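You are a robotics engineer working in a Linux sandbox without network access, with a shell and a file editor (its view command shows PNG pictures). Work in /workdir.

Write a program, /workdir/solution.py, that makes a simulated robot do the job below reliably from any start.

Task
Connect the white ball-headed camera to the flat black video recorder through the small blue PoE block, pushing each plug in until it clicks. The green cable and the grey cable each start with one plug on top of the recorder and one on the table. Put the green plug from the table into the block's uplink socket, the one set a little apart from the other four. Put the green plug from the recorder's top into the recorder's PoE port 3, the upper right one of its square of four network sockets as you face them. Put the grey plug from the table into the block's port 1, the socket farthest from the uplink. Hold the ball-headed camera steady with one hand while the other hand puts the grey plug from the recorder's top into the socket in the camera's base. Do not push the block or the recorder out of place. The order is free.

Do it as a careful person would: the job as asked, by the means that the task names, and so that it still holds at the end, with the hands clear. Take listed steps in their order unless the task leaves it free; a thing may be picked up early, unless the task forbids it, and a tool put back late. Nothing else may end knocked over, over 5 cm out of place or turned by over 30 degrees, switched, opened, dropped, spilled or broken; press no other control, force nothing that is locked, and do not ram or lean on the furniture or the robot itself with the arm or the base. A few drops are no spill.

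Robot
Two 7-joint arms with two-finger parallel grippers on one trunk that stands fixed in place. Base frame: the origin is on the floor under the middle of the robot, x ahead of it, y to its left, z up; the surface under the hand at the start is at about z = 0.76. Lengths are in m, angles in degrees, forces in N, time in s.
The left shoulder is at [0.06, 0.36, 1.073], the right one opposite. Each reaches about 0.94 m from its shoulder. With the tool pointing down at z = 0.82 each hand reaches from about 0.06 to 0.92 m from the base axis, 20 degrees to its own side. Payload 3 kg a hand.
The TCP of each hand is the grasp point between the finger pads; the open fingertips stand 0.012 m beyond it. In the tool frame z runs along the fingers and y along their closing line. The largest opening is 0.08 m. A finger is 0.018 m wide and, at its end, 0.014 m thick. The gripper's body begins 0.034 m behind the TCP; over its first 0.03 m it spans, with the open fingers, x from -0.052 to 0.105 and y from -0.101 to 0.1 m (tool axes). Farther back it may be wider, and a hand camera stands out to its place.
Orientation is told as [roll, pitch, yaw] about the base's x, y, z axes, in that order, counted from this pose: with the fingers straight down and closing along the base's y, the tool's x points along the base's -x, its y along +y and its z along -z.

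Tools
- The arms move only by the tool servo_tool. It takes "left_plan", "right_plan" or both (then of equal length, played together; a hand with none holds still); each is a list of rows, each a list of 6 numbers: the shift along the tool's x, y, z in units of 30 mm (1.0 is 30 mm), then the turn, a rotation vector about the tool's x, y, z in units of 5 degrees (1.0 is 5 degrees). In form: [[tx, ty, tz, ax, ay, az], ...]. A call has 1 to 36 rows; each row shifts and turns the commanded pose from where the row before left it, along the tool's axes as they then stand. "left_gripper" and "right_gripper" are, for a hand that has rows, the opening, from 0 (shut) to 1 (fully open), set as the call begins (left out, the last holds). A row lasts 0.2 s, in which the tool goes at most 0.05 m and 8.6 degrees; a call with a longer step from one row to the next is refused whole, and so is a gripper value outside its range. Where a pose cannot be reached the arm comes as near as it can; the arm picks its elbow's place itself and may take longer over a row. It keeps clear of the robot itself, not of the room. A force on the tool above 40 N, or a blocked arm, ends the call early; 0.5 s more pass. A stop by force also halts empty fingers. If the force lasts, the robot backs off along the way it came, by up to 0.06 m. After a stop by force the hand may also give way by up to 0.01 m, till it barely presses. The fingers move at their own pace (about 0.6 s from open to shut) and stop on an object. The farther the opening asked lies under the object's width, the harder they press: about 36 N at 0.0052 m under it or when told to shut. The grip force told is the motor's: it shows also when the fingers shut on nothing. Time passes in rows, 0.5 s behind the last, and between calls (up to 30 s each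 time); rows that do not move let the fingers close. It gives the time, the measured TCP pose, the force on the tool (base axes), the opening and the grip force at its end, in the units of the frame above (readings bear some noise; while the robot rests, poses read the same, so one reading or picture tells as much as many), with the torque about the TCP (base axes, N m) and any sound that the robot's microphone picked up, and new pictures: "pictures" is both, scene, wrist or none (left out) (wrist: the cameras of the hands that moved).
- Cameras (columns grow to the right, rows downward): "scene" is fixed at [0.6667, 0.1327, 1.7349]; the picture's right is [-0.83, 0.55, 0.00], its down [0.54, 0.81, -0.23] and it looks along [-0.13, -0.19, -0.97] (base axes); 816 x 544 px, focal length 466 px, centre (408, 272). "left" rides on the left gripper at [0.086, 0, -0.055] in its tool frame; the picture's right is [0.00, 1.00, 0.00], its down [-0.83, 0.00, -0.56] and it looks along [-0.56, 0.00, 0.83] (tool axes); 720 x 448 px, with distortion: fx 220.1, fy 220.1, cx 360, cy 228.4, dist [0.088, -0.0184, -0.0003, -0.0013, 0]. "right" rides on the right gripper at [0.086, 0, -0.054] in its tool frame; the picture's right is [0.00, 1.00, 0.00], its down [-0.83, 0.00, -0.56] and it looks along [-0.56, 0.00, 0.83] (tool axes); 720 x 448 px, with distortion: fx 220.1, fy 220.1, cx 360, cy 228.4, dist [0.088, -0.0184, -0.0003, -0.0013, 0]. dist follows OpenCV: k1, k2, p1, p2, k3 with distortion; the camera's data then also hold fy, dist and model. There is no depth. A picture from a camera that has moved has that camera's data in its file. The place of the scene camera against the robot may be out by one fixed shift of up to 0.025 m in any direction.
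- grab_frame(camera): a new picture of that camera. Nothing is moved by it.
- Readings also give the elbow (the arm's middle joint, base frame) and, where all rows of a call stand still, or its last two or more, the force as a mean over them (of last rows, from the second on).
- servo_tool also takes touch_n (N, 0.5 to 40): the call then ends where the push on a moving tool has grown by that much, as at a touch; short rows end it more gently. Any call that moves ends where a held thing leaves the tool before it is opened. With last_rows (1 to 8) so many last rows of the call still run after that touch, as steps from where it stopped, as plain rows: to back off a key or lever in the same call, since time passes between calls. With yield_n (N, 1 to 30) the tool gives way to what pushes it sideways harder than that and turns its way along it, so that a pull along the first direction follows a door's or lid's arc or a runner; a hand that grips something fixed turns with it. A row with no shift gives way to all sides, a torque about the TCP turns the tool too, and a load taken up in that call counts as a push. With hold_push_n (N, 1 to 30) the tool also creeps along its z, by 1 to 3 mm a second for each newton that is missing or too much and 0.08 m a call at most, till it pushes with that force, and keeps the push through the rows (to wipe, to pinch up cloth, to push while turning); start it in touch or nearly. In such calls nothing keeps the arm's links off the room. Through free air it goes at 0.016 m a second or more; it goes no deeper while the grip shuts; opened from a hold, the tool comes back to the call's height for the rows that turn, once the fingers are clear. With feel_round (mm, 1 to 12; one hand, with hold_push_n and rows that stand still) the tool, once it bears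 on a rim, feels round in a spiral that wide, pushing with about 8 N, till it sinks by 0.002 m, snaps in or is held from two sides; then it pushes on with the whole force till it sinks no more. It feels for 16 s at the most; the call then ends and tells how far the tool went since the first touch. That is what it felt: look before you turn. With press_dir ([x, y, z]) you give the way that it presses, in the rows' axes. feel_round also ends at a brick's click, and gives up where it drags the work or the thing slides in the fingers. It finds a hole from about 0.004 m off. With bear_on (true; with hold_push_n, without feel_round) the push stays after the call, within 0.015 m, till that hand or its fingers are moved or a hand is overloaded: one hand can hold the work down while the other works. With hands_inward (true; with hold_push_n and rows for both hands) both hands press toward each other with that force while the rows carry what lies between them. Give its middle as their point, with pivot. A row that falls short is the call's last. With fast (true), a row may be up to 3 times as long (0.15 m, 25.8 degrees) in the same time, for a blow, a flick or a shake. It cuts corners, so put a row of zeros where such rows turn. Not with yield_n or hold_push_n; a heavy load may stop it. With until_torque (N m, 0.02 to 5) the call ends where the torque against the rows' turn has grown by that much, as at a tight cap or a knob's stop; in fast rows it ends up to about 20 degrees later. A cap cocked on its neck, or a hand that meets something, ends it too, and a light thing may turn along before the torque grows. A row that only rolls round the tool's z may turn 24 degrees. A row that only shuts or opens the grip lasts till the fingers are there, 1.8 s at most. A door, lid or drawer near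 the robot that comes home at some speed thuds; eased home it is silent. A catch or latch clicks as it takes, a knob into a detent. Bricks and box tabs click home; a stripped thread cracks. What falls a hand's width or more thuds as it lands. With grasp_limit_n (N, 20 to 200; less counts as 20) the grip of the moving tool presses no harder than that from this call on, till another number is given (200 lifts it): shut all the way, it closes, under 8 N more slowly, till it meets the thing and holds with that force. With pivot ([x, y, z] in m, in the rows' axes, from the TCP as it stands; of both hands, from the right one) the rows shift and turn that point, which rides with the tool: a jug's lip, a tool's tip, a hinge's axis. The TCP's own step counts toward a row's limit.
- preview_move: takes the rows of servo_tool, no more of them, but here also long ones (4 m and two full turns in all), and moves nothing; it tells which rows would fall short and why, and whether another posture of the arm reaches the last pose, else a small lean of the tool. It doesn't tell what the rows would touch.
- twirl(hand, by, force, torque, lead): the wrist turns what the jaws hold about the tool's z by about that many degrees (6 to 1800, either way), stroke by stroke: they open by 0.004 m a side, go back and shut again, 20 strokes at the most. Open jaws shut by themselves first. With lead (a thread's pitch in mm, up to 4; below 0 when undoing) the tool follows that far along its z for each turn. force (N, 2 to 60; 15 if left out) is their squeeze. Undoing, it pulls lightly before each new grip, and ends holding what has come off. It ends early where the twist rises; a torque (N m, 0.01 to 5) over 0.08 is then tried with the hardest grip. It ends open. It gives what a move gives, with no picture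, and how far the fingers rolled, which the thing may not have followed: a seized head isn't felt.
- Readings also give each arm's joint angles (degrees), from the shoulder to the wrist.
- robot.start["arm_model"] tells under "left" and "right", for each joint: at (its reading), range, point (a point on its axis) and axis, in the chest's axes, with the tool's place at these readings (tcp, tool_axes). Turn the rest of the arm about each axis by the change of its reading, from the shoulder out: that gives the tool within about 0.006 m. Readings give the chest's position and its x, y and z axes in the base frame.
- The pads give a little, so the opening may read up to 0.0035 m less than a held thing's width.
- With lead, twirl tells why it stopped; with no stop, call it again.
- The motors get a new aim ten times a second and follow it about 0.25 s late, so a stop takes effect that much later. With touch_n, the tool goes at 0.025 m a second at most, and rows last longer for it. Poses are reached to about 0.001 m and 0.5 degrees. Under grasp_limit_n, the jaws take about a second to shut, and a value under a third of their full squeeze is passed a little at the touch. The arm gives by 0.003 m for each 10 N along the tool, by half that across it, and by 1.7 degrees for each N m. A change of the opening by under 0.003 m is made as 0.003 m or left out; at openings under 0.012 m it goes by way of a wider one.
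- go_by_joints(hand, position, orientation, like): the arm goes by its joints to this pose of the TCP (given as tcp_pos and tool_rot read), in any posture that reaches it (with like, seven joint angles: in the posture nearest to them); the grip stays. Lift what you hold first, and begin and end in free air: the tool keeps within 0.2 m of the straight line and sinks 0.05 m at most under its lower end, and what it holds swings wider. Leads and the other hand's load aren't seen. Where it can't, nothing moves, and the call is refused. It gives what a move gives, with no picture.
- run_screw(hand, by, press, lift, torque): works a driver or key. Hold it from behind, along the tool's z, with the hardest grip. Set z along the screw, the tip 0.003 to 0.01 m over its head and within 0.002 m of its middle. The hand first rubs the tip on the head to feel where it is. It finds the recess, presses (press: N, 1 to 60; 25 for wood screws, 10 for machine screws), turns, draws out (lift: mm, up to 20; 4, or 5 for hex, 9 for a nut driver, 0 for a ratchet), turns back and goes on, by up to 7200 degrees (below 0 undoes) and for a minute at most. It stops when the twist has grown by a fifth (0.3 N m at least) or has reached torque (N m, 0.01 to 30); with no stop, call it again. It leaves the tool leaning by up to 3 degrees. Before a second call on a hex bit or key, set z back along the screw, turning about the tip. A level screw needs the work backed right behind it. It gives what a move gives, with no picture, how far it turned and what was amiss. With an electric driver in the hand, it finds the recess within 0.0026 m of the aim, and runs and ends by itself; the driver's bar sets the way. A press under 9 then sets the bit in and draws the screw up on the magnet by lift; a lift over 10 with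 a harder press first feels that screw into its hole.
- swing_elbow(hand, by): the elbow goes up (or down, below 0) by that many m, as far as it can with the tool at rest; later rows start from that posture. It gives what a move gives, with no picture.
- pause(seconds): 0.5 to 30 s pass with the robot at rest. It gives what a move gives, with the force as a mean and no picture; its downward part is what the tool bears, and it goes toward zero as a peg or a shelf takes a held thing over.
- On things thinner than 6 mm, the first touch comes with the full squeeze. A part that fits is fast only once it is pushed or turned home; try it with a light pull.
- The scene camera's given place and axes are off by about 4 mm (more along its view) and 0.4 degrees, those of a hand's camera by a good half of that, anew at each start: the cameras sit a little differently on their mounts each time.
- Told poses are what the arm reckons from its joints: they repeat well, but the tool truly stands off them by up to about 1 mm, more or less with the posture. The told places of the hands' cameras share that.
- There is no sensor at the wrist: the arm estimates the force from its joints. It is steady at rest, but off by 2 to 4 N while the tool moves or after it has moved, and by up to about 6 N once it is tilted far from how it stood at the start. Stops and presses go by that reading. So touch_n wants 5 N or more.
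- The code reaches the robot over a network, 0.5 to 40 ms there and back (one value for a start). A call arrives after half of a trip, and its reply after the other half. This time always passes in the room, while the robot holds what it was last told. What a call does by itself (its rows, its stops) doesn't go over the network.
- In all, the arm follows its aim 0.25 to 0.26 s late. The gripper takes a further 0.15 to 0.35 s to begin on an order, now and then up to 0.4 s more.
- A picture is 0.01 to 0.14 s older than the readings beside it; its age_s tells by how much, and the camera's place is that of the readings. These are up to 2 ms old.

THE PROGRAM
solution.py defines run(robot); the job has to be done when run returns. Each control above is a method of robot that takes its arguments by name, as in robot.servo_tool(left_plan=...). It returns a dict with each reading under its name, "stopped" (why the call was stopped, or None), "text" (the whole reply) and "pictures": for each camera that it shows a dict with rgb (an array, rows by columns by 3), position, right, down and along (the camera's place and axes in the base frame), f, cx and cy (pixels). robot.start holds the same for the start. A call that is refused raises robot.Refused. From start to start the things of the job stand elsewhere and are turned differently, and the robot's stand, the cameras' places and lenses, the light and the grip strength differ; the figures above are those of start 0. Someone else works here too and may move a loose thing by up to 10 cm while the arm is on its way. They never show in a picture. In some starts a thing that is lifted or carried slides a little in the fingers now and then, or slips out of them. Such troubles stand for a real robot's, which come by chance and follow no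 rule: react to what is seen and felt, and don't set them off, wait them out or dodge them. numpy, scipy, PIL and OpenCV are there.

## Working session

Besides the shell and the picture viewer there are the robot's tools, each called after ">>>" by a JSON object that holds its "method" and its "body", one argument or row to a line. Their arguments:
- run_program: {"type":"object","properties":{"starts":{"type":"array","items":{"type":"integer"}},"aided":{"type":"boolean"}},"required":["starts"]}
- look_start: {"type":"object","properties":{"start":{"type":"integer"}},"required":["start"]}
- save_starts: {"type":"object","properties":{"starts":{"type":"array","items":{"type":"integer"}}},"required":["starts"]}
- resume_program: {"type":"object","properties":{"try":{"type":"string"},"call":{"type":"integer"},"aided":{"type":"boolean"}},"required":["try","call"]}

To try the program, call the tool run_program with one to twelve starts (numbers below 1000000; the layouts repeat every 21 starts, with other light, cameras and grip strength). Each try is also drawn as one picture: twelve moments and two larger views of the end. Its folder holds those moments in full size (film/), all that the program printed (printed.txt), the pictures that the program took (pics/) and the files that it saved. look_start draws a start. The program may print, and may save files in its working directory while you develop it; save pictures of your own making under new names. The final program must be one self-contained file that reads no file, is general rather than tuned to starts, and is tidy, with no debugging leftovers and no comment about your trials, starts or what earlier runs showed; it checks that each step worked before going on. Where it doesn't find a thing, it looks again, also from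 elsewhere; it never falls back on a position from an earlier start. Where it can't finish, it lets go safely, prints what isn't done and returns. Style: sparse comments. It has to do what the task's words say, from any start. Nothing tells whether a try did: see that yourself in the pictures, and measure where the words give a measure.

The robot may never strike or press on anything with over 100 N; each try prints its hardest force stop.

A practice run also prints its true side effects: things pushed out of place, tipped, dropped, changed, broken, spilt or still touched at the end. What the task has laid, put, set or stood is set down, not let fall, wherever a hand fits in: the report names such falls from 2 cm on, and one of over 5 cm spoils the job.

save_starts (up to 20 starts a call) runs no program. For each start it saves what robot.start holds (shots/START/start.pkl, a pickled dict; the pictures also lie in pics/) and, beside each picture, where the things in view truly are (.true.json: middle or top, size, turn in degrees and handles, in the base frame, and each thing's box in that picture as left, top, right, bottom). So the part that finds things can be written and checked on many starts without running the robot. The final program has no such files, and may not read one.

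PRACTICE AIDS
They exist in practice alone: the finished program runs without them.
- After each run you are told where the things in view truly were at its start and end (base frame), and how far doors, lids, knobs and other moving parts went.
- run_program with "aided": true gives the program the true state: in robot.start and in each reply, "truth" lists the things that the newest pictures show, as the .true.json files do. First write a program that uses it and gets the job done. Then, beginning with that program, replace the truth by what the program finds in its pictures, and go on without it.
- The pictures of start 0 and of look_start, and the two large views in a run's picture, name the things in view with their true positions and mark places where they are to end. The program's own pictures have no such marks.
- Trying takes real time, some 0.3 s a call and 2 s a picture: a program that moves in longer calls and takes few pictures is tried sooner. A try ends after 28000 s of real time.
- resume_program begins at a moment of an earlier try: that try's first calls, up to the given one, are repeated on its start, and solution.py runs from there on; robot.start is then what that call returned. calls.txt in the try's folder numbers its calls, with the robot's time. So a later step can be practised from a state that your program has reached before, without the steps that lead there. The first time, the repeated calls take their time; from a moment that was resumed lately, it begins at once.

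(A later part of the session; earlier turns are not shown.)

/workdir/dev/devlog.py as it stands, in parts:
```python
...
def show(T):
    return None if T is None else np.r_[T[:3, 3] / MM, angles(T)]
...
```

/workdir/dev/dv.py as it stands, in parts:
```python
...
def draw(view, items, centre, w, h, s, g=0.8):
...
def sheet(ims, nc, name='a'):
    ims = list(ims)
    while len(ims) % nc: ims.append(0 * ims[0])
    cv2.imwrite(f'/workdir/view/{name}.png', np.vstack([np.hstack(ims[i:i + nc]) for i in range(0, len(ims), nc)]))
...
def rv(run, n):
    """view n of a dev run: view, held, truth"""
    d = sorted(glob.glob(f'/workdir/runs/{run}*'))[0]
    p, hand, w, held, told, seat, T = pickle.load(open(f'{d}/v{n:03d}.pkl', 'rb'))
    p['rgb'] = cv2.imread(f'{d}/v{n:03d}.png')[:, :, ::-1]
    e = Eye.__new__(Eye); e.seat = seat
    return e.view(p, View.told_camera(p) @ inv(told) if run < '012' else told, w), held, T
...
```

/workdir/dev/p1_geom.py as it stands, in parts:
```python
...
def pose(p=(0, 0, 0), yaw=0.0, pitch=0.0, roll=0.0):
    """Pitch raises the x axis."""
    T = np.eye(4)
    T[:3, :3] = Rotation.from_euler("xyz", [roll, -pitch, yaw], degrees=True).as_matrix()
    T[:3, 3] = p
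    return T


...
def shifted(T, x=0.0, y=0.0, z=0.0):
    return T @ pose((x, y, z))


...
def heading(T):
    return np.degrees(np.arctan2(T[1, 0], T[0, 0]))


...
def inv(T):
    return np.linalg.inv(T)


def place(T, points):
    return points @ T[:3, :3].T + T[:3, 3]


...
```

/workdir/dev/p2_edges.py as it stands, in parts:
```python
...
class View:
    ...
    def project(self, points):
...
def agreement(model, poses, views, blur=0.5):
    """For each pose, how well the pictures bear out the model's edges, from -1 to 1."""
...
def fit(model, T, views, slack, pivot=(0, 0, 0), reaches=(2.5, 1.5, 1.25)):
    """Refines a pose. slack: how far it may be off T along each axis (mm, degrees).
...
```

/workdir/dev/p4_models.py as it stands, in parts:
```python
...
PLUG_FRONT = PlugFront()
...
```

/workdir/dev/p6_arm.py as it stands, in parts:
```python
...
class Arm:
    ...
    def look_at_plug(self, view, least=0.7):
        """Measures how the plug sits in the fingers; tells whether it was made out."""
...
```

```bash
cd /workdir
cat dev/t_held.py; cat dev/devlog.py | head -40
```

```text
exec(open('/workdir/dev/dv.py').read())
QUIET=True
class A: GRIP_POINT=Arm.GRIP_POINT; hide_plug=lambda s,v:None
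import multiprocessing as mp
def one(a):
    run,n=a
    v,held,T=rv(run,n)
    if held is None or v.hand[2,3]>0.9: return
    P=v.hand@held
    c=[(np.linalg.norm(np.array(t['centre'])-P[:3,3]),nm,t) for nm,t in T.items() if nm.endswith('network plug')]
    if not c: return
    dist,nm,t=min(c,key=lambda x:x[0])
    if dist>0.03: return
    s=A(); s.held=held
    ok=Arm.look_at_plug(s,v)
    Q=v.hand@s.held
    e=place(inv(Q),v.camera[:3,3])
    return run,n,int(ok),round(np.degrees(np.arctan2(e[2]/MM-5,-e[0]/MM))),t['tilt']-90,angles(P)[1],angles(Q)[1],(place(Q,NOSE*MM*EX)-place(P,NOSE*MM*EX))[2]/MM
def pushes(d):
    L=open(d+'/log.txt').read().splitlines(); out=set()
    for a,b in zip(L,L[1:]):
        if a.startswith('PIC') and b.startswith('held'): out.add(int(a.split()[1]))
    return out
if __name__=='__main__':
    jobs=[(d.split('/')[-1],n) for r in sys.argv[1:] for d in sorted(glob.glob(f'/workdir/runs/{r}*')) for n in sorted(pushes(d))]
    with mp.Pool(2) as p: R=[r for r in p.map(one,jobs) if r]
    pickle.dump(R,open('/tmp/held.pkl','wb'))
    E=np.array([r[2:] for r in R],float)
    old,new=E[:,3]-E[:,2],E[:,4]-E[:,2]
    old2,new2=E[:,3]-E[:,2],E[:,4]-E[:,2]
    print(len(R),'ok',E[:,0].mean())
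    for lo,hi in ((0,11),(11,14),(14,17),(17,40)):
        k=(E[:,1]>=lo)&(E[:,1]<hi)&(E[:,0]>0); print(lo,hi,k.sum(),'old',np.median(old[k]).round(2),old[k].std().round(2),'new',np.median(new[k]).round(2),new[k].std().round(2),'dz',np.median(E[k,5]).round(2))
    seen=set()
    for r,e in zip(R,new):
        k=(r[0],r[2],r[4],round(e))
        if (abs(e-1)>1.6 or not r[2]) and k not in seen: seen.add(k); print(r[:5],np.array(r[5:]))
import json as _json
np.set_printoptions(suppress=True, precision=2, linewidth=250)
_LOG = []
def show(T):
    return None if T is None else np.r_[T[:3, 3] / MM, angles(T)]
def log(*a):
    line = " ".join(" ".join(str(v).split()) for v in a)
    if globals().get('QUIET'): return
    if globals().get('OFFLINE'): print(line); return
    with open("log.txt", "a") as f: f.write(line + "\n")
_N = [0]
def dump(arm, picture):
    import pickle
    _N[0] += 1
    p = picture["pictures"][arm.hand]
    T = {t["name"]: t for t in picture.get("truth", [])}
    cv2.imwrite(f"v{_N[0]:03d}.png", p["rgb"][:, :, ::-1])
    pickle.dump(({k: v for k, v in p.items() if k != "rgb"}, arm.hand, arm.width(), arm.held, arm.at(), arm.eye.seat, T), open(f"v{_N[0]:03d}.pkl", "wb"))
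    c = arm.at()[:3, 3]
    near = [(n.replace("network ", "").replace("turret ", ""), [round(1000 * x) for x in t["centre"]], round(t["yaw"] + 90), t["tilt"]) for n, t in T.items()
            if "yaw" in t and n.endswith(("plug", "port")) and np.linalg.norm(np.array(t["centre"]) - c) < 0.085]
    log("PIC", _N[0], arm.hand, near or "")
```

```bash
cd /workdir/dev; sed -i 's/if (abs(e-1)>1.6 or not r\[2\])/if (abs(e-1)>2.5 or not r[2])/' t_held.py; time python3 t_held.py 018 021 022 023 024 | sed 's/np.float64//g' | cut -c1-100 | head -50
```

```text
563 ok 0.9431616341030196
0 11 9 old 1.0 2.55 new 1.09 3.64 dz 0.06
11 14 54 old 0.52 1.63 new 0.15 0.57 dz 0.08
14 17 97 old 0.13 1.64 new 0.25 0.56 dz 0.06
17 40 371 old -0.0 2.25 new 0.15 0.97 dz 0.05
('018_start6', 6, 1, 19, -1) [-0.08 -2.77 -1.45]
('021_start12', 5, 0, 10, -1) [0.23 0.23 0.  ]
('021_start12', 36, 0, 22, 10) [-0. -0.  0.]
('021_start9', 41, 1, 33, -8) [ 0.   -1.9   4.14]
('022_start33', 5, 0, 10, -1) [0.74 0.74 0.  ]
('022_start33', 6, 0, 10, -2) [0.34 0.34 0.  ]
('022_start42', 35, 0, 35, 0) [0. 0. 0.]
('022_start67', 4, 0, 6, 1) [-0. -0.  0.]
('023_start1', 51, 1, 18, 6) [-0.    3.58  2.7 ]
('023_start12', 5, 0, 11, 1) [0.2 0.2 0. ]
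('023_start14', 40, 0, 13, -5) [-0. -0.  0.]
('023_start15', 41, 1, 16, -7) [-0.   -3.17 -0.06]
('024_start12', 6, 1, 22, 15) [15.68 11.18 -2.42]
('024_start12', 32, 0, 14, 3) [3.49 3.49 0.  ]
('024_start12', 51, 0, 16, 2) [3.41 3.41 0.  ]
('024_start12', 70, 0, 15, -4) [-0. -0.  0.]
('024_start12', 75, 0, 14, 3) [3.9 3.9 0. ]
('024_start16', 49, 0, 13, -5) [0. 0. 0.]
('024_start3', 44, 0, 16, -5) [0. 0. 0.]
('024_start3', 50, 0, 15, -4) [-0. -0.  0.]
('024_start42', 15, 1, 24, 12) [0.02 4.23 0.52]
('024_start42', 16, 1, 25, 8) [-0.07  0.04  0.06]
('024_start42', 24, 1, 7, -8) [ -0.17 -18.21  -8.82]
('024_start42', 25, 0, 7, -15) [-0.11 -0.11  0.  ]
('024_start42', 40, 1, 21, -1) [-0.    3.83  6.74]
real	0m19.955s
user	0m35.429s
sys	0m2.701s
```

```bash
cd /workdir/dev; cat > t_d.py <<'EOF'
exec(open('/workdir/dev/dv.py').read())
class A: GRIP_POINT=Arm.GRIP_POINT; hide_plug=lambda s,v:None
ims=[]; QUIET=True
for run,n in (('024_start42',14),('024_start42',15),('024_start42',17),('024_start12',6)):
    v,held,T=rv(run,n); P=v.hand@held
    t=min((t for nm,t in T.items() if nm.endswith('network plug')),key=lambda t:np.linalg.norm(t['centre']-P[:3,3]))
    s=A(); s.held=held; Arm.look_at_plug(s,v); Q=v.hand@s.held
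    U=pose(t['centre'],heading(P),t['tilt']-90); U[:3,3]+=U[:3,1]*place(inv(U),Q[:3,3])[1]
    F,sh=fit(PLUG_FRONT,U,[v],(1,.4,1,0,.5,.3),Arm.GRIP_POINT,(1.5,1.25))
    print(run,n,'true in est',show(inv(Q)@U),'refit',show(inv(Q)@F),round(sh,2),agreement(PLUG_FRONT,Q[None],[v],.6),agreement(PLUG_FRONT,F[None],[v],.6))
    c=v.project(shifted(Q,.005)[:3,3])
    ims+=[draw(v,[],c,44,60,5.5),draw(v,[(PLUG_FRONT,Q,(0,0,255))],c,44,60,5.5),draw(v,[(PLUG_FRONT,F,(0,255,0))],c,44,60,5.5)]
sheet(ims,6)
EOF
python3 t_d.py
```

```text
024_start42 14 true in est [ 1.1   0.    0.63  0.07 -1.02  0.  ] refit [ 1.18 -0.06  0.15  0.06 -1.32 -0.  ] 0.67 [0.78] [0.6]
024_start42 15 true in est [ 0.    0.   -2.15  0.03  7.77  0.  ] refit [-0.15 -0.04 -2.6   0.02  7.66  0.  ] 0.86 [0.62] [0.67]
024_start42 17 true in est [-0.07 -0.01 -1.93  0.03  7.77 -0.19] refit [-0.17 -0.03 -2.55  0.03  7.55 -0.19] 0.86 [0.67] [0.72]
024_start12 6 true in est [ 0.52 -0.    0.79 -0.03  3.82  0.35] refit [ 0.62 -0.03  0.28 -0.03  3.64  0.35] 0.6 [0.44] [0.3]
```

View /workdir/view/a.png

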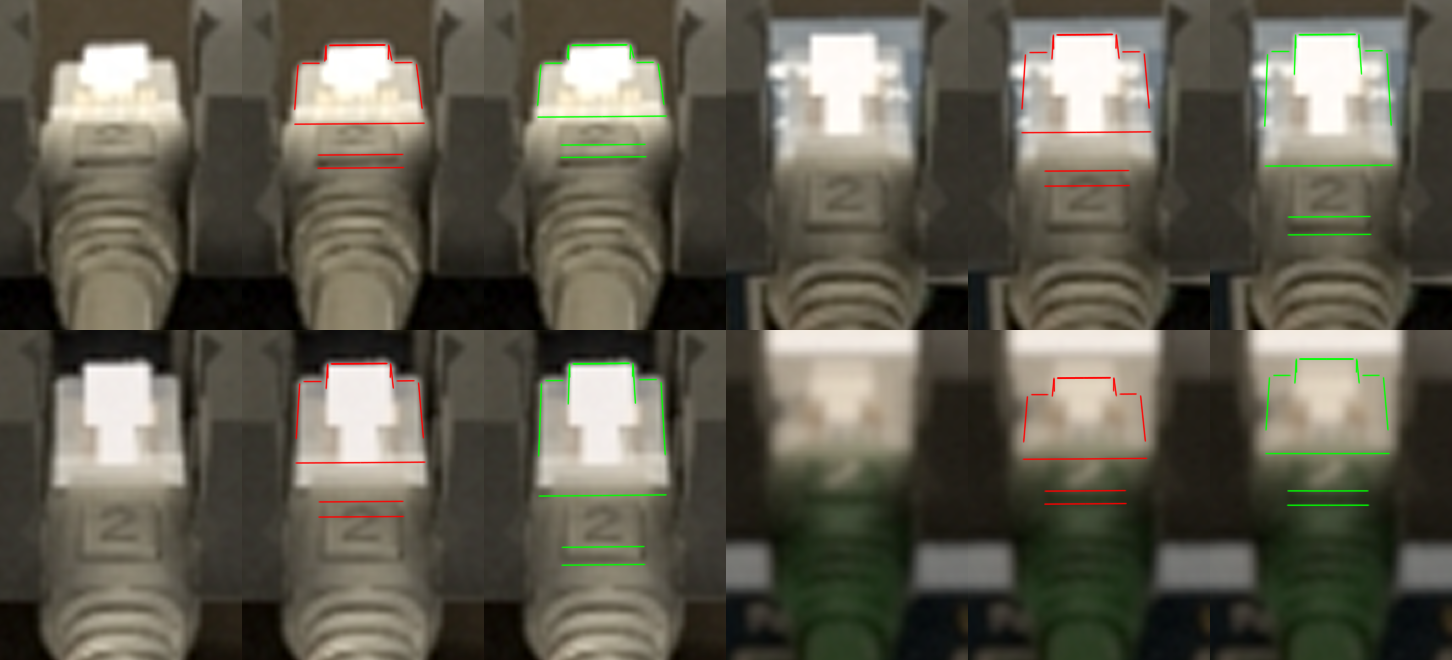

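```bash
cd /workdir; wc -l dev/p*.py solution.py
```

```text
    86 dev/p1_geom.py
   179 dev/p2_edges.py
    36 dev/p3_hand.py
   148 dev/p4_models.py
   211 dev/p5_find.py
   151 dev/p6_arm.py
   345 dev/p7_task.py
  1206 solution.py
  2362 total
```

```bash
cd /workdir; cat dev/p7_task.py
```

```text
# ---------------------------------------------------------------- the job

SEATED = 13.0
RIDE_HEIGHT = -1.2
LEANS = range(-10, 30)
TRIES = 8
AJAR = 0.35
SURE = 0.77
SURVEYS = ((0.62, 0.21, 1.0, SURE), (0.70, 0.15, 0.98, 0.74), (0.55, 0.32, 1.0, 0.7), (0.72, 0.33, 0.95, 0.62))
OFFSETS = ((0, 0), (0, 0.4), (0.6, 0.2), (-0.6, 0.2), (0, -0.6))


def grip_on_boot(lean):
    """The hand's pose in the plug's frame: fingertips just off the table and clear of the socket."""
    s, c = np.sin(np.radians(lean)), np.cos(np.radians(lean))
    return tool(np.array([4.5 - 12 * s - 9 * c, 0, -3.5 + 12 * c + 9 * abs(s)]) * MM, 0, lean)


def leans_in_reach(arm, *plugs):
    return [lean for lean in LEANS if all(arm.reaches(plug @ grip_on_boot(lean)) for plug in plugs)]


def before(socket, gap, y=0.0, z=0.0):
    """The pose of a plug whose nose is gap mm short of the socket's mouth."""
    return shifted(socket, -(gap + NOSE) * MM, y * MM, (z + RIDE_HEIGHT) * MM)


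def depth_in(socket, plug):
    return place(inv(socket) @ plug, NOSE * MM * EX)[0] / MM


class Link:
    """One plug and the socket that it belongs in."""

    def __init__(self, words, colour, on_recorder, device, where):
        self.words, self.colour, self.on_recorder, self.device, self.where = words, colour, on_recorder, device, where
        self.plug, self.origin, self.grip, self.done = None, None, None, False

    def socket(self):
        return self.device.socket(self.where)

    def best_lean(self, arm):
        return max(self.device.best_lean, arm.least_lean + 4)


class Job:
    def __init__(self, robot):
        self.rig = Rig(robot)
        self.left, self.right = self.arms = [Arm(self.rig, hand) for hand in HANDS]
        self.block, self.recorder, self.turret = self.devices = Block(), Recorder(), Turret()
        self.links = [
            Link("the green plug from the table in the block's uplink", "green", False, self.block, UPLINK),
            Link("the grey plug from the table in the block's port 1", "grey", False, self.block, BLOCK_PORT_1),
            Link("the green plug from the recorder in its port 3", "green", True, self.recorder, RECORDER_PORT_3),
            Link("the grey plug from the recorder in the camera", "grey", True, self.turret, TURRET_SOCKET)]
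        self.doubted = []

    def other(self, arm):
        return self.left if arm is self.right else self.right

    def survey(self, link):
        """Looks from above, from further places if need be, till the plug and its socket are found."""
        for x, y, z, least in SURVEYS:
            for arm in self.arms:
                arm.travel(tool((x, y * arm.side, z), 0, -8), 0.95, grip=1, rest=2)
            views = [arm.look() for arm in self.arms]
            found = [device for device in self.devices if device.find(views)]
            if all(device.pose is not None for device in self.devices):
                if link in self.match(find_plugs(views, self.recorder), {link: least}) and link.device in found:
                    return
        raise Trouble("the plug or its socket was not found")

    def doubts(self, T):
        return sum(apart(T, doubt) < 0.02 for doubt in self.doubted)

    def merit(self, link, T, score):
        if not any(leans_in_reach(arm, T) for arm in self.arms):
            return 0.0
        score += 0.08 * (link.colour == "green") - 0.06 * self.doubts(T)
        return score * (self.recorder.under(T) == link.on_recorder) if link.plug is None else score - 0.3 * apart(T, link.plug)

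    def match(self, plugs, least):
        """Shares the plugs out among the open links, by colour and by where each was last seen."""
        offers = [(self.merit(link, T, score), link, T) for link in self.links for T, score, colour in plugs
                  if colour == link.colour and not link.done]
        taken = {link: link.plug for link in self.links if link.done}
        for merit, link, T in sorted(offers, key=lambda offer: -offer[0]):
            alone = all(np.linalg.norm((T - U)[:2, 3]) > 0.025 for U in taken.values())
            if merit > least.get(link, SURE) and link not in taken and alone:
                link.plug = taken[link] = T
        return taken

    def rise(self, T, parts=Arm.UNDERSIDE, margin=15):
        """How far a hand must rise from this pose to be clear of the things."""
        return max(device.overlap(place(T, parts), margin) for device in self.devices)

    def choose_arm(self, link):
        socket = link.socket()
        arms = sorted(self.arms, key=lambda arm: np.linalg.norm(socket[:3, 3] - arm.shoulder))
        if link.device is self.turret:
            arms = [self.left if -160 < heading(socket) < -40 else self.right]
        for arm in arms:
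            leans = leans_in_reach(arm, before(socket, 2 - SEATED), before(socket, 25))
            if leans and leans_in_reach(arm, link.plug):
                arm.least_lean = max(leans[0], link.device.least_lean)
                return arm
        raise Trouble("no hand reaches both the plug and its socket")

    def crowding(self, plug, lean, opening=AJAR, margin=2):
        """By how many mm the hand that grips this plug would reach into the things."""
        return self.rise(plug @ grip_on_boot(lean), Arm.hull(opening), margin) / MM

    def choose_lean(self, arm, link, plug, pitch=0.0):
        """The lean that keeps the hand off the things and best suits the socket, for a plug that lies so pitched."""
        wish = link.best_lean(arm) + pitch
        return min(leans_in_reach(arm, plug), default=wish, key=lambda lean: abs(lean - wish) + 20 * self.crowding(plug, lean))

    def find_room(self, arm, link, places):
        """The first of these places where the hand fits in, with its lean and its opening."""
        for T, opening in places:
            lean = self.choose_lean(arm, link, T)
            if self.crowding(T, lean, opening) < 3 and arm.reaches(T @ grip_on_boot(lean)):
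                return T, lean, opening
        return None

    def come_down(self, arm, T, lean, opening):
        over = raised(T @ grip_on_boot(lean), 0.045)
        high = raised(over, self.rise(over))
        arm.move(at_least(arm.aim, high[2, 3]), at_least(high, arm.aim[2, 3]), raised(over, -0.028), pace=0.025, grip=opening, rest=2)

    def draw_out(self, arm, link):
        """Takes a hemmed-in plug by its cord and draws it over the table to where the hand has room."""
        arm.travel(link.plug @ tool((-0.07, 0, 0.17), 0, -8), 0.9, rest=2)
        view = arm.look()
        room = self.find_room(arm, link, [(raised(T, 0.002), 0.45) for T in trace_cord(link.plug, view)[2:]])
        if room is None:
            raise Trouble("there is no room for the hand at the plug or its cord")
        cord, lean, opening = room
        lifted = raised(cord, 0.018) @ grip_on_boot(lean)

        def drawback(pull):
            plug = pose(pull) @ link.plug
            blocked = max(self.rise(pose(share * pull) @ lifted, Arm.hull(0.3), 5) for share in (0.2, 0.4, 0.6, 0.8, 1))
            hemmed = self.crowding(plug, link.best_lean(arm), margin=30) * MM
            litter = np.ptp(green_light(view, place(plug, patch(24, 10, 0))))
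            against_cord = max(-pull @ cord[:3, 0], 0)
            return (np.linalg.norm(pull) + 0.5 * against_cord + 0.01 * litter + 10 * hemmed + 100 * blocked
                    + (not arm.reaches(pose(pull) @ lifted)))
        pull = pose(min((pose(yaw=way)[:3, 0] * length for way in range(0, 360, 15) for length in np.arange(0.04, 0.22, 0.02)), key=drawback))
        log("draw", show(cord), lean, show(pull), round(drawback(pull[:3, 3]), 3))  #DEV
        self.come_down(arm, cord, lean, opening)
        arm.go(cord @ grip_on_boot(lean), pace=0.005, touch_n=12)
        arm.fingers(0)
        if not 0.002 < arm.width() < 0.007:
            raise Trouble("the fingers did not close on the cord")
        arm.go(lifted, pull @ lifted, pace=0.01, touch_n=10)
        link.plug = arm.aim @ inv(lifted) @ link.plug
        arm.go(raised(arm.aim, -0.015), pace=0.005, touch_n=8)

    def pick(self, arm, link):
        above = [link.plug @ tool((x, 0, 0.06)) for x in (0.05, 0.03, 0.01)]
        above = next(filter(arm.reaches, above), raised(link.plug @ grip_on_boot(self.choose_lean(arm, link, link.plug)), 0.05))
        arm.travel(raised(above, self.rise(above)), 0.9, grip=0.6, rest=2)
        plug, score, colour = fit_plug(link.plug, [arm.look()], 12, 25)
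        log("pick", show(plug), round(score, 2), colour)  #DEV
        if colour != link.colour or score < 0.68 - 0.07 * self.doubts(link.plug):
            self.doubted.append(link.plug)
            raise Trouble("the plug is not where it seemed to be")
        link.plug = plug
        if link.origin is None or self.crowding(plug, link.best_lean(arm), margin=30) < 1:
            link.origin = plug
        room = self.find_room(arm, link, [(plug @ nudges((0, 0, 0, 0, 0, twist), Arm.GRIP_POINT)[0], AJAR + abs(twist) / 120)
                                          for twist in (0, -10, 10, -20, 20)])
        if room is None:
            self.draw_out(arm, link)
            raise Trouble("the plug was hemmed in and had to be drawn out by its cord")
        link.plug, lean, opening = room
        log("room", round(turn_between(plug, link.plug)), lean, round(self.crowding(link.plug, lean), 1))  #DEV
        self.come_down(arm, link.plug, lean, opening)
        self.grasp(arm, link, lean)
        pitch = lean - arm.lean_on_plug()
        better = self.choose_lean(arm, link, link.plug, pitch)
        if (arm.slant() > -3 or pitch < -3) and abs(better - lean) > 2:
            arm.held = None
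            arm.fingers(AJAR)
            self.grasp(arm, link, better)
        self.check_grip(arm, 4)

    def grasp(self, arm, link, lean):
        log("grasp", lean)  #DEV
        link.grip = grip_on_boot(lean)
        arm.move(link.plug @ link.grip, pace=0.005, touch_n=12, rest=1)
        arm.fingers(0)
        if not 0.0105 < arm.width() < 0.0165:
            raise Trouble("the fingers did not close on the plug's boot")
        arm.held = inv(arm.at()) @ shifted(link.plug, y=place(inv(link.plug), arm.at()[:3, 3])[1])
        arm.look_at_plug(arm.look())

    def carry(self, arm, plug):
        """Takes the held plug to this pose, as low as the things on the way allow."""
        goal = arm.holding(plug)
        height = max(T[2, 3] + self.rise(T) for T in [arm.aim] + arm.between(arm.aim, goal, 0.02))
        arm.move(at_least(arm.aim, height), at_least(goal, height), goal, pace=0.025, rest=1)

    def hold_turret(self, arm):
        """Takes the ball from the side away from the socket, the wrist tilted out of the other arm's way."""
        def grip(lean):
            ways = [self.turret.pose @ tool((0, 0, TurretShape.BALL_HEIGHT * MM), 180, lean, roll) for roll in (15, -15)]
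            return shifted(min(ways, key=lambda T: T[:3, 2] @ (arm.shoulder - T[:3, 3])), x=0.004, z=-0.007)
        lean = next((lean for lean in range(20, 6, -2) if arm.reaches(shifted(grip(lean), z=-0.09))), 6)
        arm.travel(self.beside_turret(arm, grip(lean)), 0.95, grip=1)
        arm.steadies = True
        arm.move(shifted(grip(lean), z=-0.09), shifted(grip(lean), z=-0.065), rest=2)
        view = arm.look()
        guess, _ = search(self.turret.body, self.turret.pose, [view], 1.0, x=(12, 1.5), y=(12, 1.5))
        T, share = fit(self.turret.body, guess, [view], (3, 3, 0.5, 0, 0, 1))
        log("hold", show(T), round(share, 2), lean)  #DEV
        if share < 0.45:
            raise Trouble("the camera is no longer where it was")
        self.turret.pose = T
        arm.move(shifted(grip(lean), z=-0.04), pace=0.02)
        arm.move(grip(lean), pace=0.008, touch_n=12, rest=1)
        arm.fingers(0)
        if not 0.064 < arm.width() < 0.076:
            raise Trouble("the fingers did not close on the camera's ball")

    def beside_turret(self, arm, T):
        return pose(0.22 * arm.side * EY + 0.03 * self.turret.pose[:3, 0]) @ at_least(T, 0.93)

    def line_up(self, arm, link):
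        """Measures the socket from both sides of the held plug, then past the plug's nose."""
        views, seen = [], False
        for y in (-25, 25):
            arm.go(arm.holding(before(link.socket(), 22, y, 38)), pace=0.015, rest=2)
            views.append(arm.look())
            seen |= arm.look_at_plug(views[-1])
        if not link.device.track(views, link.where, 14, 8):
            raise Trouble(f"the {link.device.name} is no longer where it was")
        self.check_grip(arm, 8)
        arm.move(arm.holding(before(link.socket(), 12, 0, 1)), pace=0.015, rest=2)
        view = arm.look()
        if not (arm.look_at_plug(view, 0.55) or seen):
            raise Trouble("the plug is not to be made out in the fingers")
        link.device.track(views + [view], link.where, 2, 0)
        link.device.centre(view, link.where)
        self.check_grip(arm, 4)

    def check_grip(self, arm, most_slant):
        tips = place(inv(arm.held), corners((-9, 0, 12), (9, 0, 12))) / MM
        log("grip", arm.least_lean, round(arm.slant(), 1), round(tips[:, 0].max(), 1), round(tips[:, 2].min(), 1))  #DEV
        clear = tips[:, 0].max() < NOSE - SEATED - 1.5 and -6.3 < tips[:, 2].min() < 0
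        if not (clear and arm.width() < 0.0138 and arm.slant() < most_slant and arm.lean_on_plug() < LEANS[-1] + 3):
            raise Trouble("the plug sits badly in the fingers")

    def push_home(self, arm, link, y, z):
        """Slants the nose down into the mouth and pushes it along the socket's floor; tells whether it clicked.

        A light thing is also pressed to the table a little, so that it does not slide ahead of the plug."""
        socket, clicks, shoved = link.socket(), self.rig.clicks, 0.0
        arm.move(arm.holding(before(socket, 3, y, z + 1.7)), pace=0.008, rest=1)
        for depth, least, give in ((4, 1, 2), (8, 4.5, 2.5), (14, 7, 4), (15, 8, 4), (16, 8, 4), (17, 8, 4)):
            ride = z - link.device.press * (depth > 8)
            arm.go(arm.holding(before(socket, -depth - shoved, y, ride)), pace=0.003, rest=2)
            link.device.pushed(arm, link.where)
            lag = depth + shoved - depth_in(socket, arm.at() @ arm.held)
            reached = depth_in(link.socket(), arm.at() @ arm.held)
            shoved = max(depth_in(socket, arm.at() @ arm.held) - reached, 0)
            log("PUSH", depth, "nose", place(inv(socket) @ arm.at() @ arm.held, NOSE * MM * EX) / MM, "reached", round(reached, 1), "lag", round(lag, 1), "shoved", round(shoved, 1), "F", socket[:3, :3].T @ arm.force(), self.rig.clicks - clicks)  #DEV
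            if self.rig.clicks > clicks or reached < least or lag > give or shoved > 10:
                break
        if self.rig.clicks == clicks:
            arm.go(shifted(arm.at() @ arm.held, -0.002) @ inv(arm.held), pace=0.003, rest=2)
        if self.rig.clicks == clicks:
            arm.move(arm.holding(before(socket, 12, y, z)), pace=0.005, touch_n=12)
        return self.rig.clicks > clicks

    def connect(self, link):
        self.survey(link)
        arm = self.choose_arm(link)
        log("connect", link.words, arm.hand, self.choose_lean(arm, link, link.plug))  #DEV
        self.other(arm).park()
        self.pick(arm, link)
        self.carry(arm, before(link.socket(), 30, 0, 38))
        if link.device is self.turret:
            self.hold_turret(self.other(arm))
        home = None
        for y, z in OFFSETS:
            self.line_up(arm, link)
            home = link.socket() if home is None else home
            if self.push_home(arm, link, y, z):
                break
        else:
            raise Trouble("the plug did not go in")
        link.done = True
        if apart(home, link.socket()) > 0.005:
            arm.go(arm.holding(before(home, -SEATED)), pace=0.003, touch_n=12)
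        link.plug = arm.at() @ arm.held

    def let_go(self, link):
        """Frees and parks both hands; a plug that is not in its socket is laid back where it first lay."""
        for arm in sorted(self.arms, key=lambda arm: not arm.steadies):
            with contextlib.suppress(Trouble):
                if arm.held is not None and not link.done:
                    self.lay_back(arm, link)
            arm.held = None
            with contextlib.suppress(Trouble):
                self.withdraw(arm)
            arm.steadies = False
            arm.park()

    def lay_back(self, arm, link):
        link.plug = arm.at() @ arm.held
        if not arm.empty():
            arm.held, arm.least_lean = inv(link.grip), LEANS[0]
            self.carry(arm, raised(link.origin, 0.025))
            arm.go(arm.holding(raised(link.origin, 0.002)), pace=0.004, touch_n=6)
            link.plug = link.origin

    def withdraw(self, arm):
        if arm.steadies:
            arm.fingers(1)
            arm.go(shifted(arm.aim, z=-0.06), pace=0.02)
            arm.go(self.beside_turret(arm, arm.aim))
        elif arm.aim[2, 3] < 0.9:
            arm.fingers(0.3)
            arm.go(raised(arm.aim, 0.05), pace=0.02)

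    def run(self):
        for link in self.links * TRIES:
            if not link.done:
                try:
                    self.connect(link)
                except Trouble as trouble:
                    print(f"Trouble with {link.words}: {trouble}.")
                    log("TROUBLE", trouble)  #DEV
                self.let_go(link)
        for arm in self.arms:
            arm.park()
        for link in self.links:
            if not link.done:
                print("NOT done:", link.words)


def run(robot):
    Job(robot).run()
```

```bash
cd /workdir; cat dev/p1_geom.py dev/p2_edges.py dev/p3_hand.py
```

```text
"""Wires a turret camera to a video recorder through a PoE block.

Things are found in the hand cameras' pictures by fitting edge models of their shapes. A pose is a
4x4 matrix; a thing's x axis is the way a plug goes in, its z axis is up. Models are in millimetres.
"""
import contextlib
import itertools

import cv2
import numpy as np
from scipy.spatial.transform import Rotation

MM = 0.001
EX, EY, EZ = np.eye(3)
DOWN = np.diag([-1.0, 1.0, -1.0])
HANDS = ("left", "right")


# ---------------------------------------------------------------- poses

def pose(p=(0, 0, 0), yaw=0.0, pitch=0.0, roll=0.0):
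    """Pitch raises the x axis."""
    T = np.eye(4)
    T[:3, :3] = Rotation.from_euler("xyz", [roll, -pitch, yaw], degrees=True).as_matrix()
    T[:3, 3] = p
    return T


def tool(p=(0, 0, 0), yaw=0.0, lean=0.0, roll=0.0):
    """Fingers down, leaning forward by lean."""
    T = pose(p, yaw, lean, roll)
    T[:3, :3] = T[:3, :3] @ DOWN
    return T


def shifted(T, x=0.0, y=0.0, z=0.0):
    return T @ pose((x, y, z))


def raised(T, z):
    return pose((0, 0, z)) @ T


def at_least(T, z):
    return raised(T, max(z - T[2, 3], 0.0))


def angles(T):
    """Yaw, pitch and roll as pose() takes them."""
    roll, pitch, yaw = Rotation.from_matrix(T[:3, :3]).as_euler("xyz", degrees=True)
    return yaw, -pitch, roll


def heading(T):
    return np.degrees(np.arctan2(T[1, 0], T[0, 0]))


def wrap(angle):
    return (angle + 180.0) % 360.0 - 180.0


def inv(T):
    return np.linalg.inv(T)


def place(T, points):
    return points @ T[:3, :3].T + T[:3, 3]


def apart(A, B):
    return float(np.linalg.norm(A[:3, 3] - B[:3, 3]))


def turn_between(A, B):
    return float(np.degrees(Rotation.from_matrix(A[:3, :3].T @ B[:3, :3]).magnitude()))


def nudges(q, pivot=(0, 0, 0)):
    """Poses from rows of (x, y, z in mm, roll, pitch, yaw in degrees), turning about pivot (mm)."""
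    q = np.atleast_2d(q)
    T = np.tile(np.eye(4), (len(q), 1, 1))
    T[:, :3, :3] = Rotation.from_euler("xyz", q[:, 3:] * [1, -1, 1], degrees=True).as_matrix()
    T[:, :3, 3] = (q[:, :3] + pivot - T[:, :3, :3] @ pivot) * MM
    return T


# ---------------------------------------------------------------- pictures and edge fitting

class View:
    """A picture with the pose of its camera (axes: right, down, along)."""

    def __init__(self, picture, camera=None):
        self.camera = self.told_camera(picture) if camera is None else camera
        self.rgb = np.asarray(picture["rgb"], np.float32)
        self.focal = np.array([picture["f"], picture.get("fy", picture["f"])])
        self.centre = np.array([picture["cx"], picture["cy"]])
        self.dist = np.asarray(picture.get("dist", np.zeros(5)), float)
        self.grey = cv2.GaussianBlur(self.rgb @ np.float32([0.3, 0.55, 0.15]), (0, 0), 0.6)
        self.free = np.ones(self.grey.shape, np.float32)
        self.slopes = {}

    @staticmethod
    def told_camera(picture):
        u, _, v = np.linalg.svd(np.array([picture[k] for k in ("right", "down", "along")], float).T)
        camera = pose(picture["position"])
        camera[:3, :3] = u @ v
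        return camera

    def project(self, points):
        q = (points - self.camera[:3, 3]) @ self.camera[:3, :3]
        depth = np.maximum(q[..., 2], 1e-3)
        x, y = q[..., 0] / depth, q[..., 1] / depth
        r = np.minimum(x * x + y * y, 4.0)
        k1, k2, p1, p2 = self.dist[:4]
        gain = 1 + r * (k1 + r * k2)
        u = x * gain + 2 * p1 * x * y + p2 * (r + 2 * x * x)
        v = y * gain + 2 * p2 * x * y + p1 * (r + 2 * y * y)
        return np.clip(np.stack([u, v], -1) * self.focal + self.centre, -5000, 5000)

    def cover(self, points):
        """Marks what lies behind the hull of these points as not seen."""
        hull = cv2.convexHull(np.round(self.project(points)).astype(np.int32))
        cv2.fillConvexPoly(self.free, hull, 0.0)

    def slope(self, blur):
        """The brightness gradient, squashed to a length below one."""
        if blur not in self.slopes:
            image = cv2.GaussianBlur(np.sqrt(self.grey + 10), (0, 0), blur)
            g = np.dstack([cv2.Sobel(image, -1, 1, 0), cv2.Sobel(image, -1, 0, 1)]) / 8
            self.slopes[blur] = g / (np.linalg.norm(g, axis=2, keepdims=True) + 0.25 / (0.5 + blur))
        return self.slopes[blur]


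def sample(image, uv, how=cv2.INTER_LINEAR):
    flat = uv.reshape(-1, 2).astype(np.float32)
    padded = np.zeros(((len(flat) // 1024 + 1) * 1024, 2), np.float32)
    padded[:len(flat)] = flat
    values = cv2.remap(image, padded.reshape(-1, 1024, 2), None, how)
    return values.reshape(len(padded), -1)[:len(flat)].reshape(uv.shape[:-1] + image.shape[2:])


def edge(a, b, bright, pieces=1):
    """Rows of (start, end, way to the brighter side) along a straight edge."""
    ends = np.linspace(np.array(a, float), np.array(b, float), pieces + 1)
    return [(p, q, np.array(bright, float)) for p, q in zip(ends, ends[1:])]


def mirrored(edges):
    return edges + [tuple(v * [1, -1, 1] for v in e) for e in edges]


def corners(low, high):
    return np.array(list(itertools.product(*zip(low, high))), float) * MM


class Model:
    """Edges that are taken to be in sight."""

    def __init__(self, edges):
        self.edges = np.array(edges) * MM
        self.size = len(edges)

    def seen(self, T, view):
        return self.edges


class Solid(Model):
    """A bright thing of which the outline counts: the creases that a line of sight passes by."""
    margin, depth = 0.3, 40.0

    def holds(self, x, y, z):
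        raise NotImplementedError

    def creases(self, eye):
        return self.edges / MM

    def seen(self, T, view):
        eye = place(inv(T), view.camera[:3, 3]) / MM
        edges = self.creases(eye)
        beside = edges[:, :2].mean(1) - self.margin * edges[:, 2]
        rays = (eye - beside) / np.linalg.norm(eye - beside, axis=1, keepdims=True)
        points = beside[:, None] + np.linspace(-self.depth, self.depth, 160)[:, None] * rays[:, None]
        return edges[~self.holds(*np.moveaxis(points, -1, 0)).any(1)] * MM


def in_picture(edges, T, view):
    """Middles, half spans and bright-side normals, in pixels, of edges at one pose or many."""
    R, p = T[..., :3, :3], T[..., None, :3, 3]
    middle = edges[:, :2].mean(1)
    a, b, c = (view.project(v @ np.swapaxes(R, -1, -2) + p) for v in (edges[:, 0], edges[:, 1], middle + edges[:, 2]))
    middle, half = (a + b) / 2, (b - a) / 2
    normal = half[..., ::-1] * [1, -1] / (np.linalg.norm(half, axis=-1, keepdims=True) + 1e-9)
    return middle, half, normal * np.sign(((c - middle) * normal).sum(-1, keepdims=True))


def agreement(model, poses, views, blur=0.5):
    """For each pose, how well the pictures bear out the model's edges, from -1 to 1."""
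    total, count = np.zeros(len(poses)), np.zeros(len(poses))
    for view in views:
        edges = model.seen(poses[len(poses) // 2], view)
        for i in range(0, len(poses), 4000):
            middle, half, normal = in_picture(edges, poses[i:i + 4000], view)
            for along in (-0.5, 0.5):
                uv = middle + along * half
                free = sample(view.free, uv)
                total[i:i + 4000] += (free * (sample(view.slope(blur), uv) * normal).sum(-1)).sum(-1)
                count[i:i + 4000] += free.sum(-1)
    return total / np.maximum(count, model.size * len(views))


def search(model, T, views, blur=0.5, pivot=(0, 0, 0), **spans):
    """The best pose on a grid around T; spans are x=(reach, step) and so on, in mm and degrees."""
    axes = []
    for name in ("x", "y", "z", "roll", "pitch", "yaw"):
        reach, step = spans.get(name, (0, 1))
        axes.append(np.arange(-round(reach / step), round(reach / step) + 1) * step)
    poses = T @ nudges(np.stack(np.meshgrid(*axes, indexing="ij"), -1).reshape(-1, 6), pivot)
    scores = agreement(model, poses, views, blur)
    return poses[scores.argmax()], scores.max()


def find_edges(edges, T, view, reach):
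    """Where each edge truly lies in the picture, with its normal and a weight."""
    middle, half, normal = in_picture(edges, T, view)
    steps = np.arange(-reach - 0.75, reach + 0.76, 0.25)
    uv = (middle[:, None, None] + np.linspace(-0.85, 0.85, 7)[:, None, None] * half[:, None, None]
          + steps[:, None] * normal[:, None, None])
    profile = sample(view.grey, uv, cv2.INTER_CUBIC).mean(1)
    slope, steps = profile[:, 4:] - profile[:, :-4], steps[2:-2]
    inner = slope[:, 1:-1]
    peaks = np.where((inner >= slope[:, :-2]) & (inner >= slope[:, 2:]), inner, 0)
    peaks = peaks * np.exp(-0.5 * (steps[1:-1] / reach) ** 2)
    k, rows = peaks.argmax(1) + 1, np.arange(len(edges))
    before, top, after = slope[rows, k - 1], slope[rows, k], slope[rows, k + 1]
    offset = steps[k] + 0.125 * np.clip((after - before) / np.maximum(2 * top - before - after, 1e-6), -1, 1)
    contrast = np.maximum(peaks.max(1), 0) / np.sqrt(np.maximum(profile[rows, k + 2], 0) + 20)
    length = 2 * np.linalg.norm(half, axis=1)
    free = sample(view.free, uv[:, ::3, len(steps) // 2 + 2]).min(1) > 0.99
    weight = contrast ** 2 / (contrast ** 2 + 0.5) * np.minimum(length / 6, 1) * free
    return middle + offset[:, None] * normal, normal, weight, free


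def fit(model, T, views, slack, pivot=(0, 0, 0), reaches=(2.5, 1.5, 1.25)):
    """Refines a pose. slack: how far it may be off T along each axis (mm, degrees).

    Gives the pose and the share of the visible edges that were found in place."""
    slack = np.maximum(np.array(slack, float), 1e-4)
    q = np.zeros(6)
    probes = np.vstack([np.zeros(6), 0.01 * np.eye(6)])
    for reach in reaches:
        now = T @ nudges(q, pivot)[0]
        sets = [(view, model.seen(now, view)) for view in views]
        found = [find_edges(edges, now, view, reach) for view, edges in sets]
        target, normal, weight, free = (np.concatenate(part) for part in zip(*found))
        for _ in range(4):
            poses = T @ nudges(q + probes, pivot)
            middle = np.concatenate([in_picture(edges, poses, view)[0] for view, edges in sets], 1)
            miss = ((middle - target) * normal).sum(-1)
            J = (miss[1:] - miss[0]).T / 0.01
            w = weight / (1 + (miss[0] / (0.3 * reach)) ** 2) / 0.25 ** 2
            q = q - np.linalg.solve(J.T @ (w[:, None] * J) + np.diag(slack ** -2), J.T @ (w * miss[0]) + q / slack ** 2)
    good = (np.abs(miss[0]) < 0.8) & (weight > 0.15)
    return T @ nudges(q, pivot)[0], good.sum() / max(free.sum(), model.size / 2)


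# ---------------------------------------------------------------- the hand cameras

def finger_model(width):
    h = width / MM / 2
    return Model(mirrored(
        edge((8.7, h + 9.73, -3), (8.7, h + 9.73, 9), EY, 3)
        + edge((8.7, h + 14.76, -3), (8.7, h + 14.76, 9), -EY, 2)
        + edge((8.7, h + 9.5, 10.45), (8.7, h + 13, 10.45), -EZ)
        + edge((-7, h + 8.5, -5.17), (7, h + 8.5, -5.17), EY - EZ, 3)
        + edge((9.5, h + 15.44, -5.5), (9.5, h + 24.91, -19.5), -EY, 3)
        + edge((10, h + 25.96, -22), (10, h + 25.96, -28), -EY)))


class Eye:
    """A hand camera, its seat on the hand measured from the open fingers in its own picture."""

    def __init__(self, picture, hand_pose, width):
        view, model = View(picture), finger_model(width)
        guess, _ = search(model, hand_pose, [view], 1.2, x=(7, 1.4), y=(7, 0.7), z=(7, 0.7))
        seen, _ = fit(model, guess, [view], (2.5, 2.5, 2.5, 0.3, 0.3, 0.3))
        self.seat = inv(seen) @ view.camera

    def view(self, picture, hand, width):
        view = View(picture, hand @ self.seat)
        view.hand = hand
        h = width / MM / 2
        for side in (1, -1):
            tip = corners((-9.5, h - 0.4, -7), (9.5, h + 16, 12.5)) * [1, side, 1]
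            arm = corners((-11, h + 8, -7), (11, h + 17, -5)) * [1, side, 1]
            root = corners((-13, h + 5, -36), (13, h + 28, -19)) * [1, side, 1]
            view.cover(place(hand, tip))
            view.cover(place(hand, np.vstack([arm, root])))
        view.cover(place(hand, corners((-50, -100, -36), (14, 100, -34))))
        return view
```

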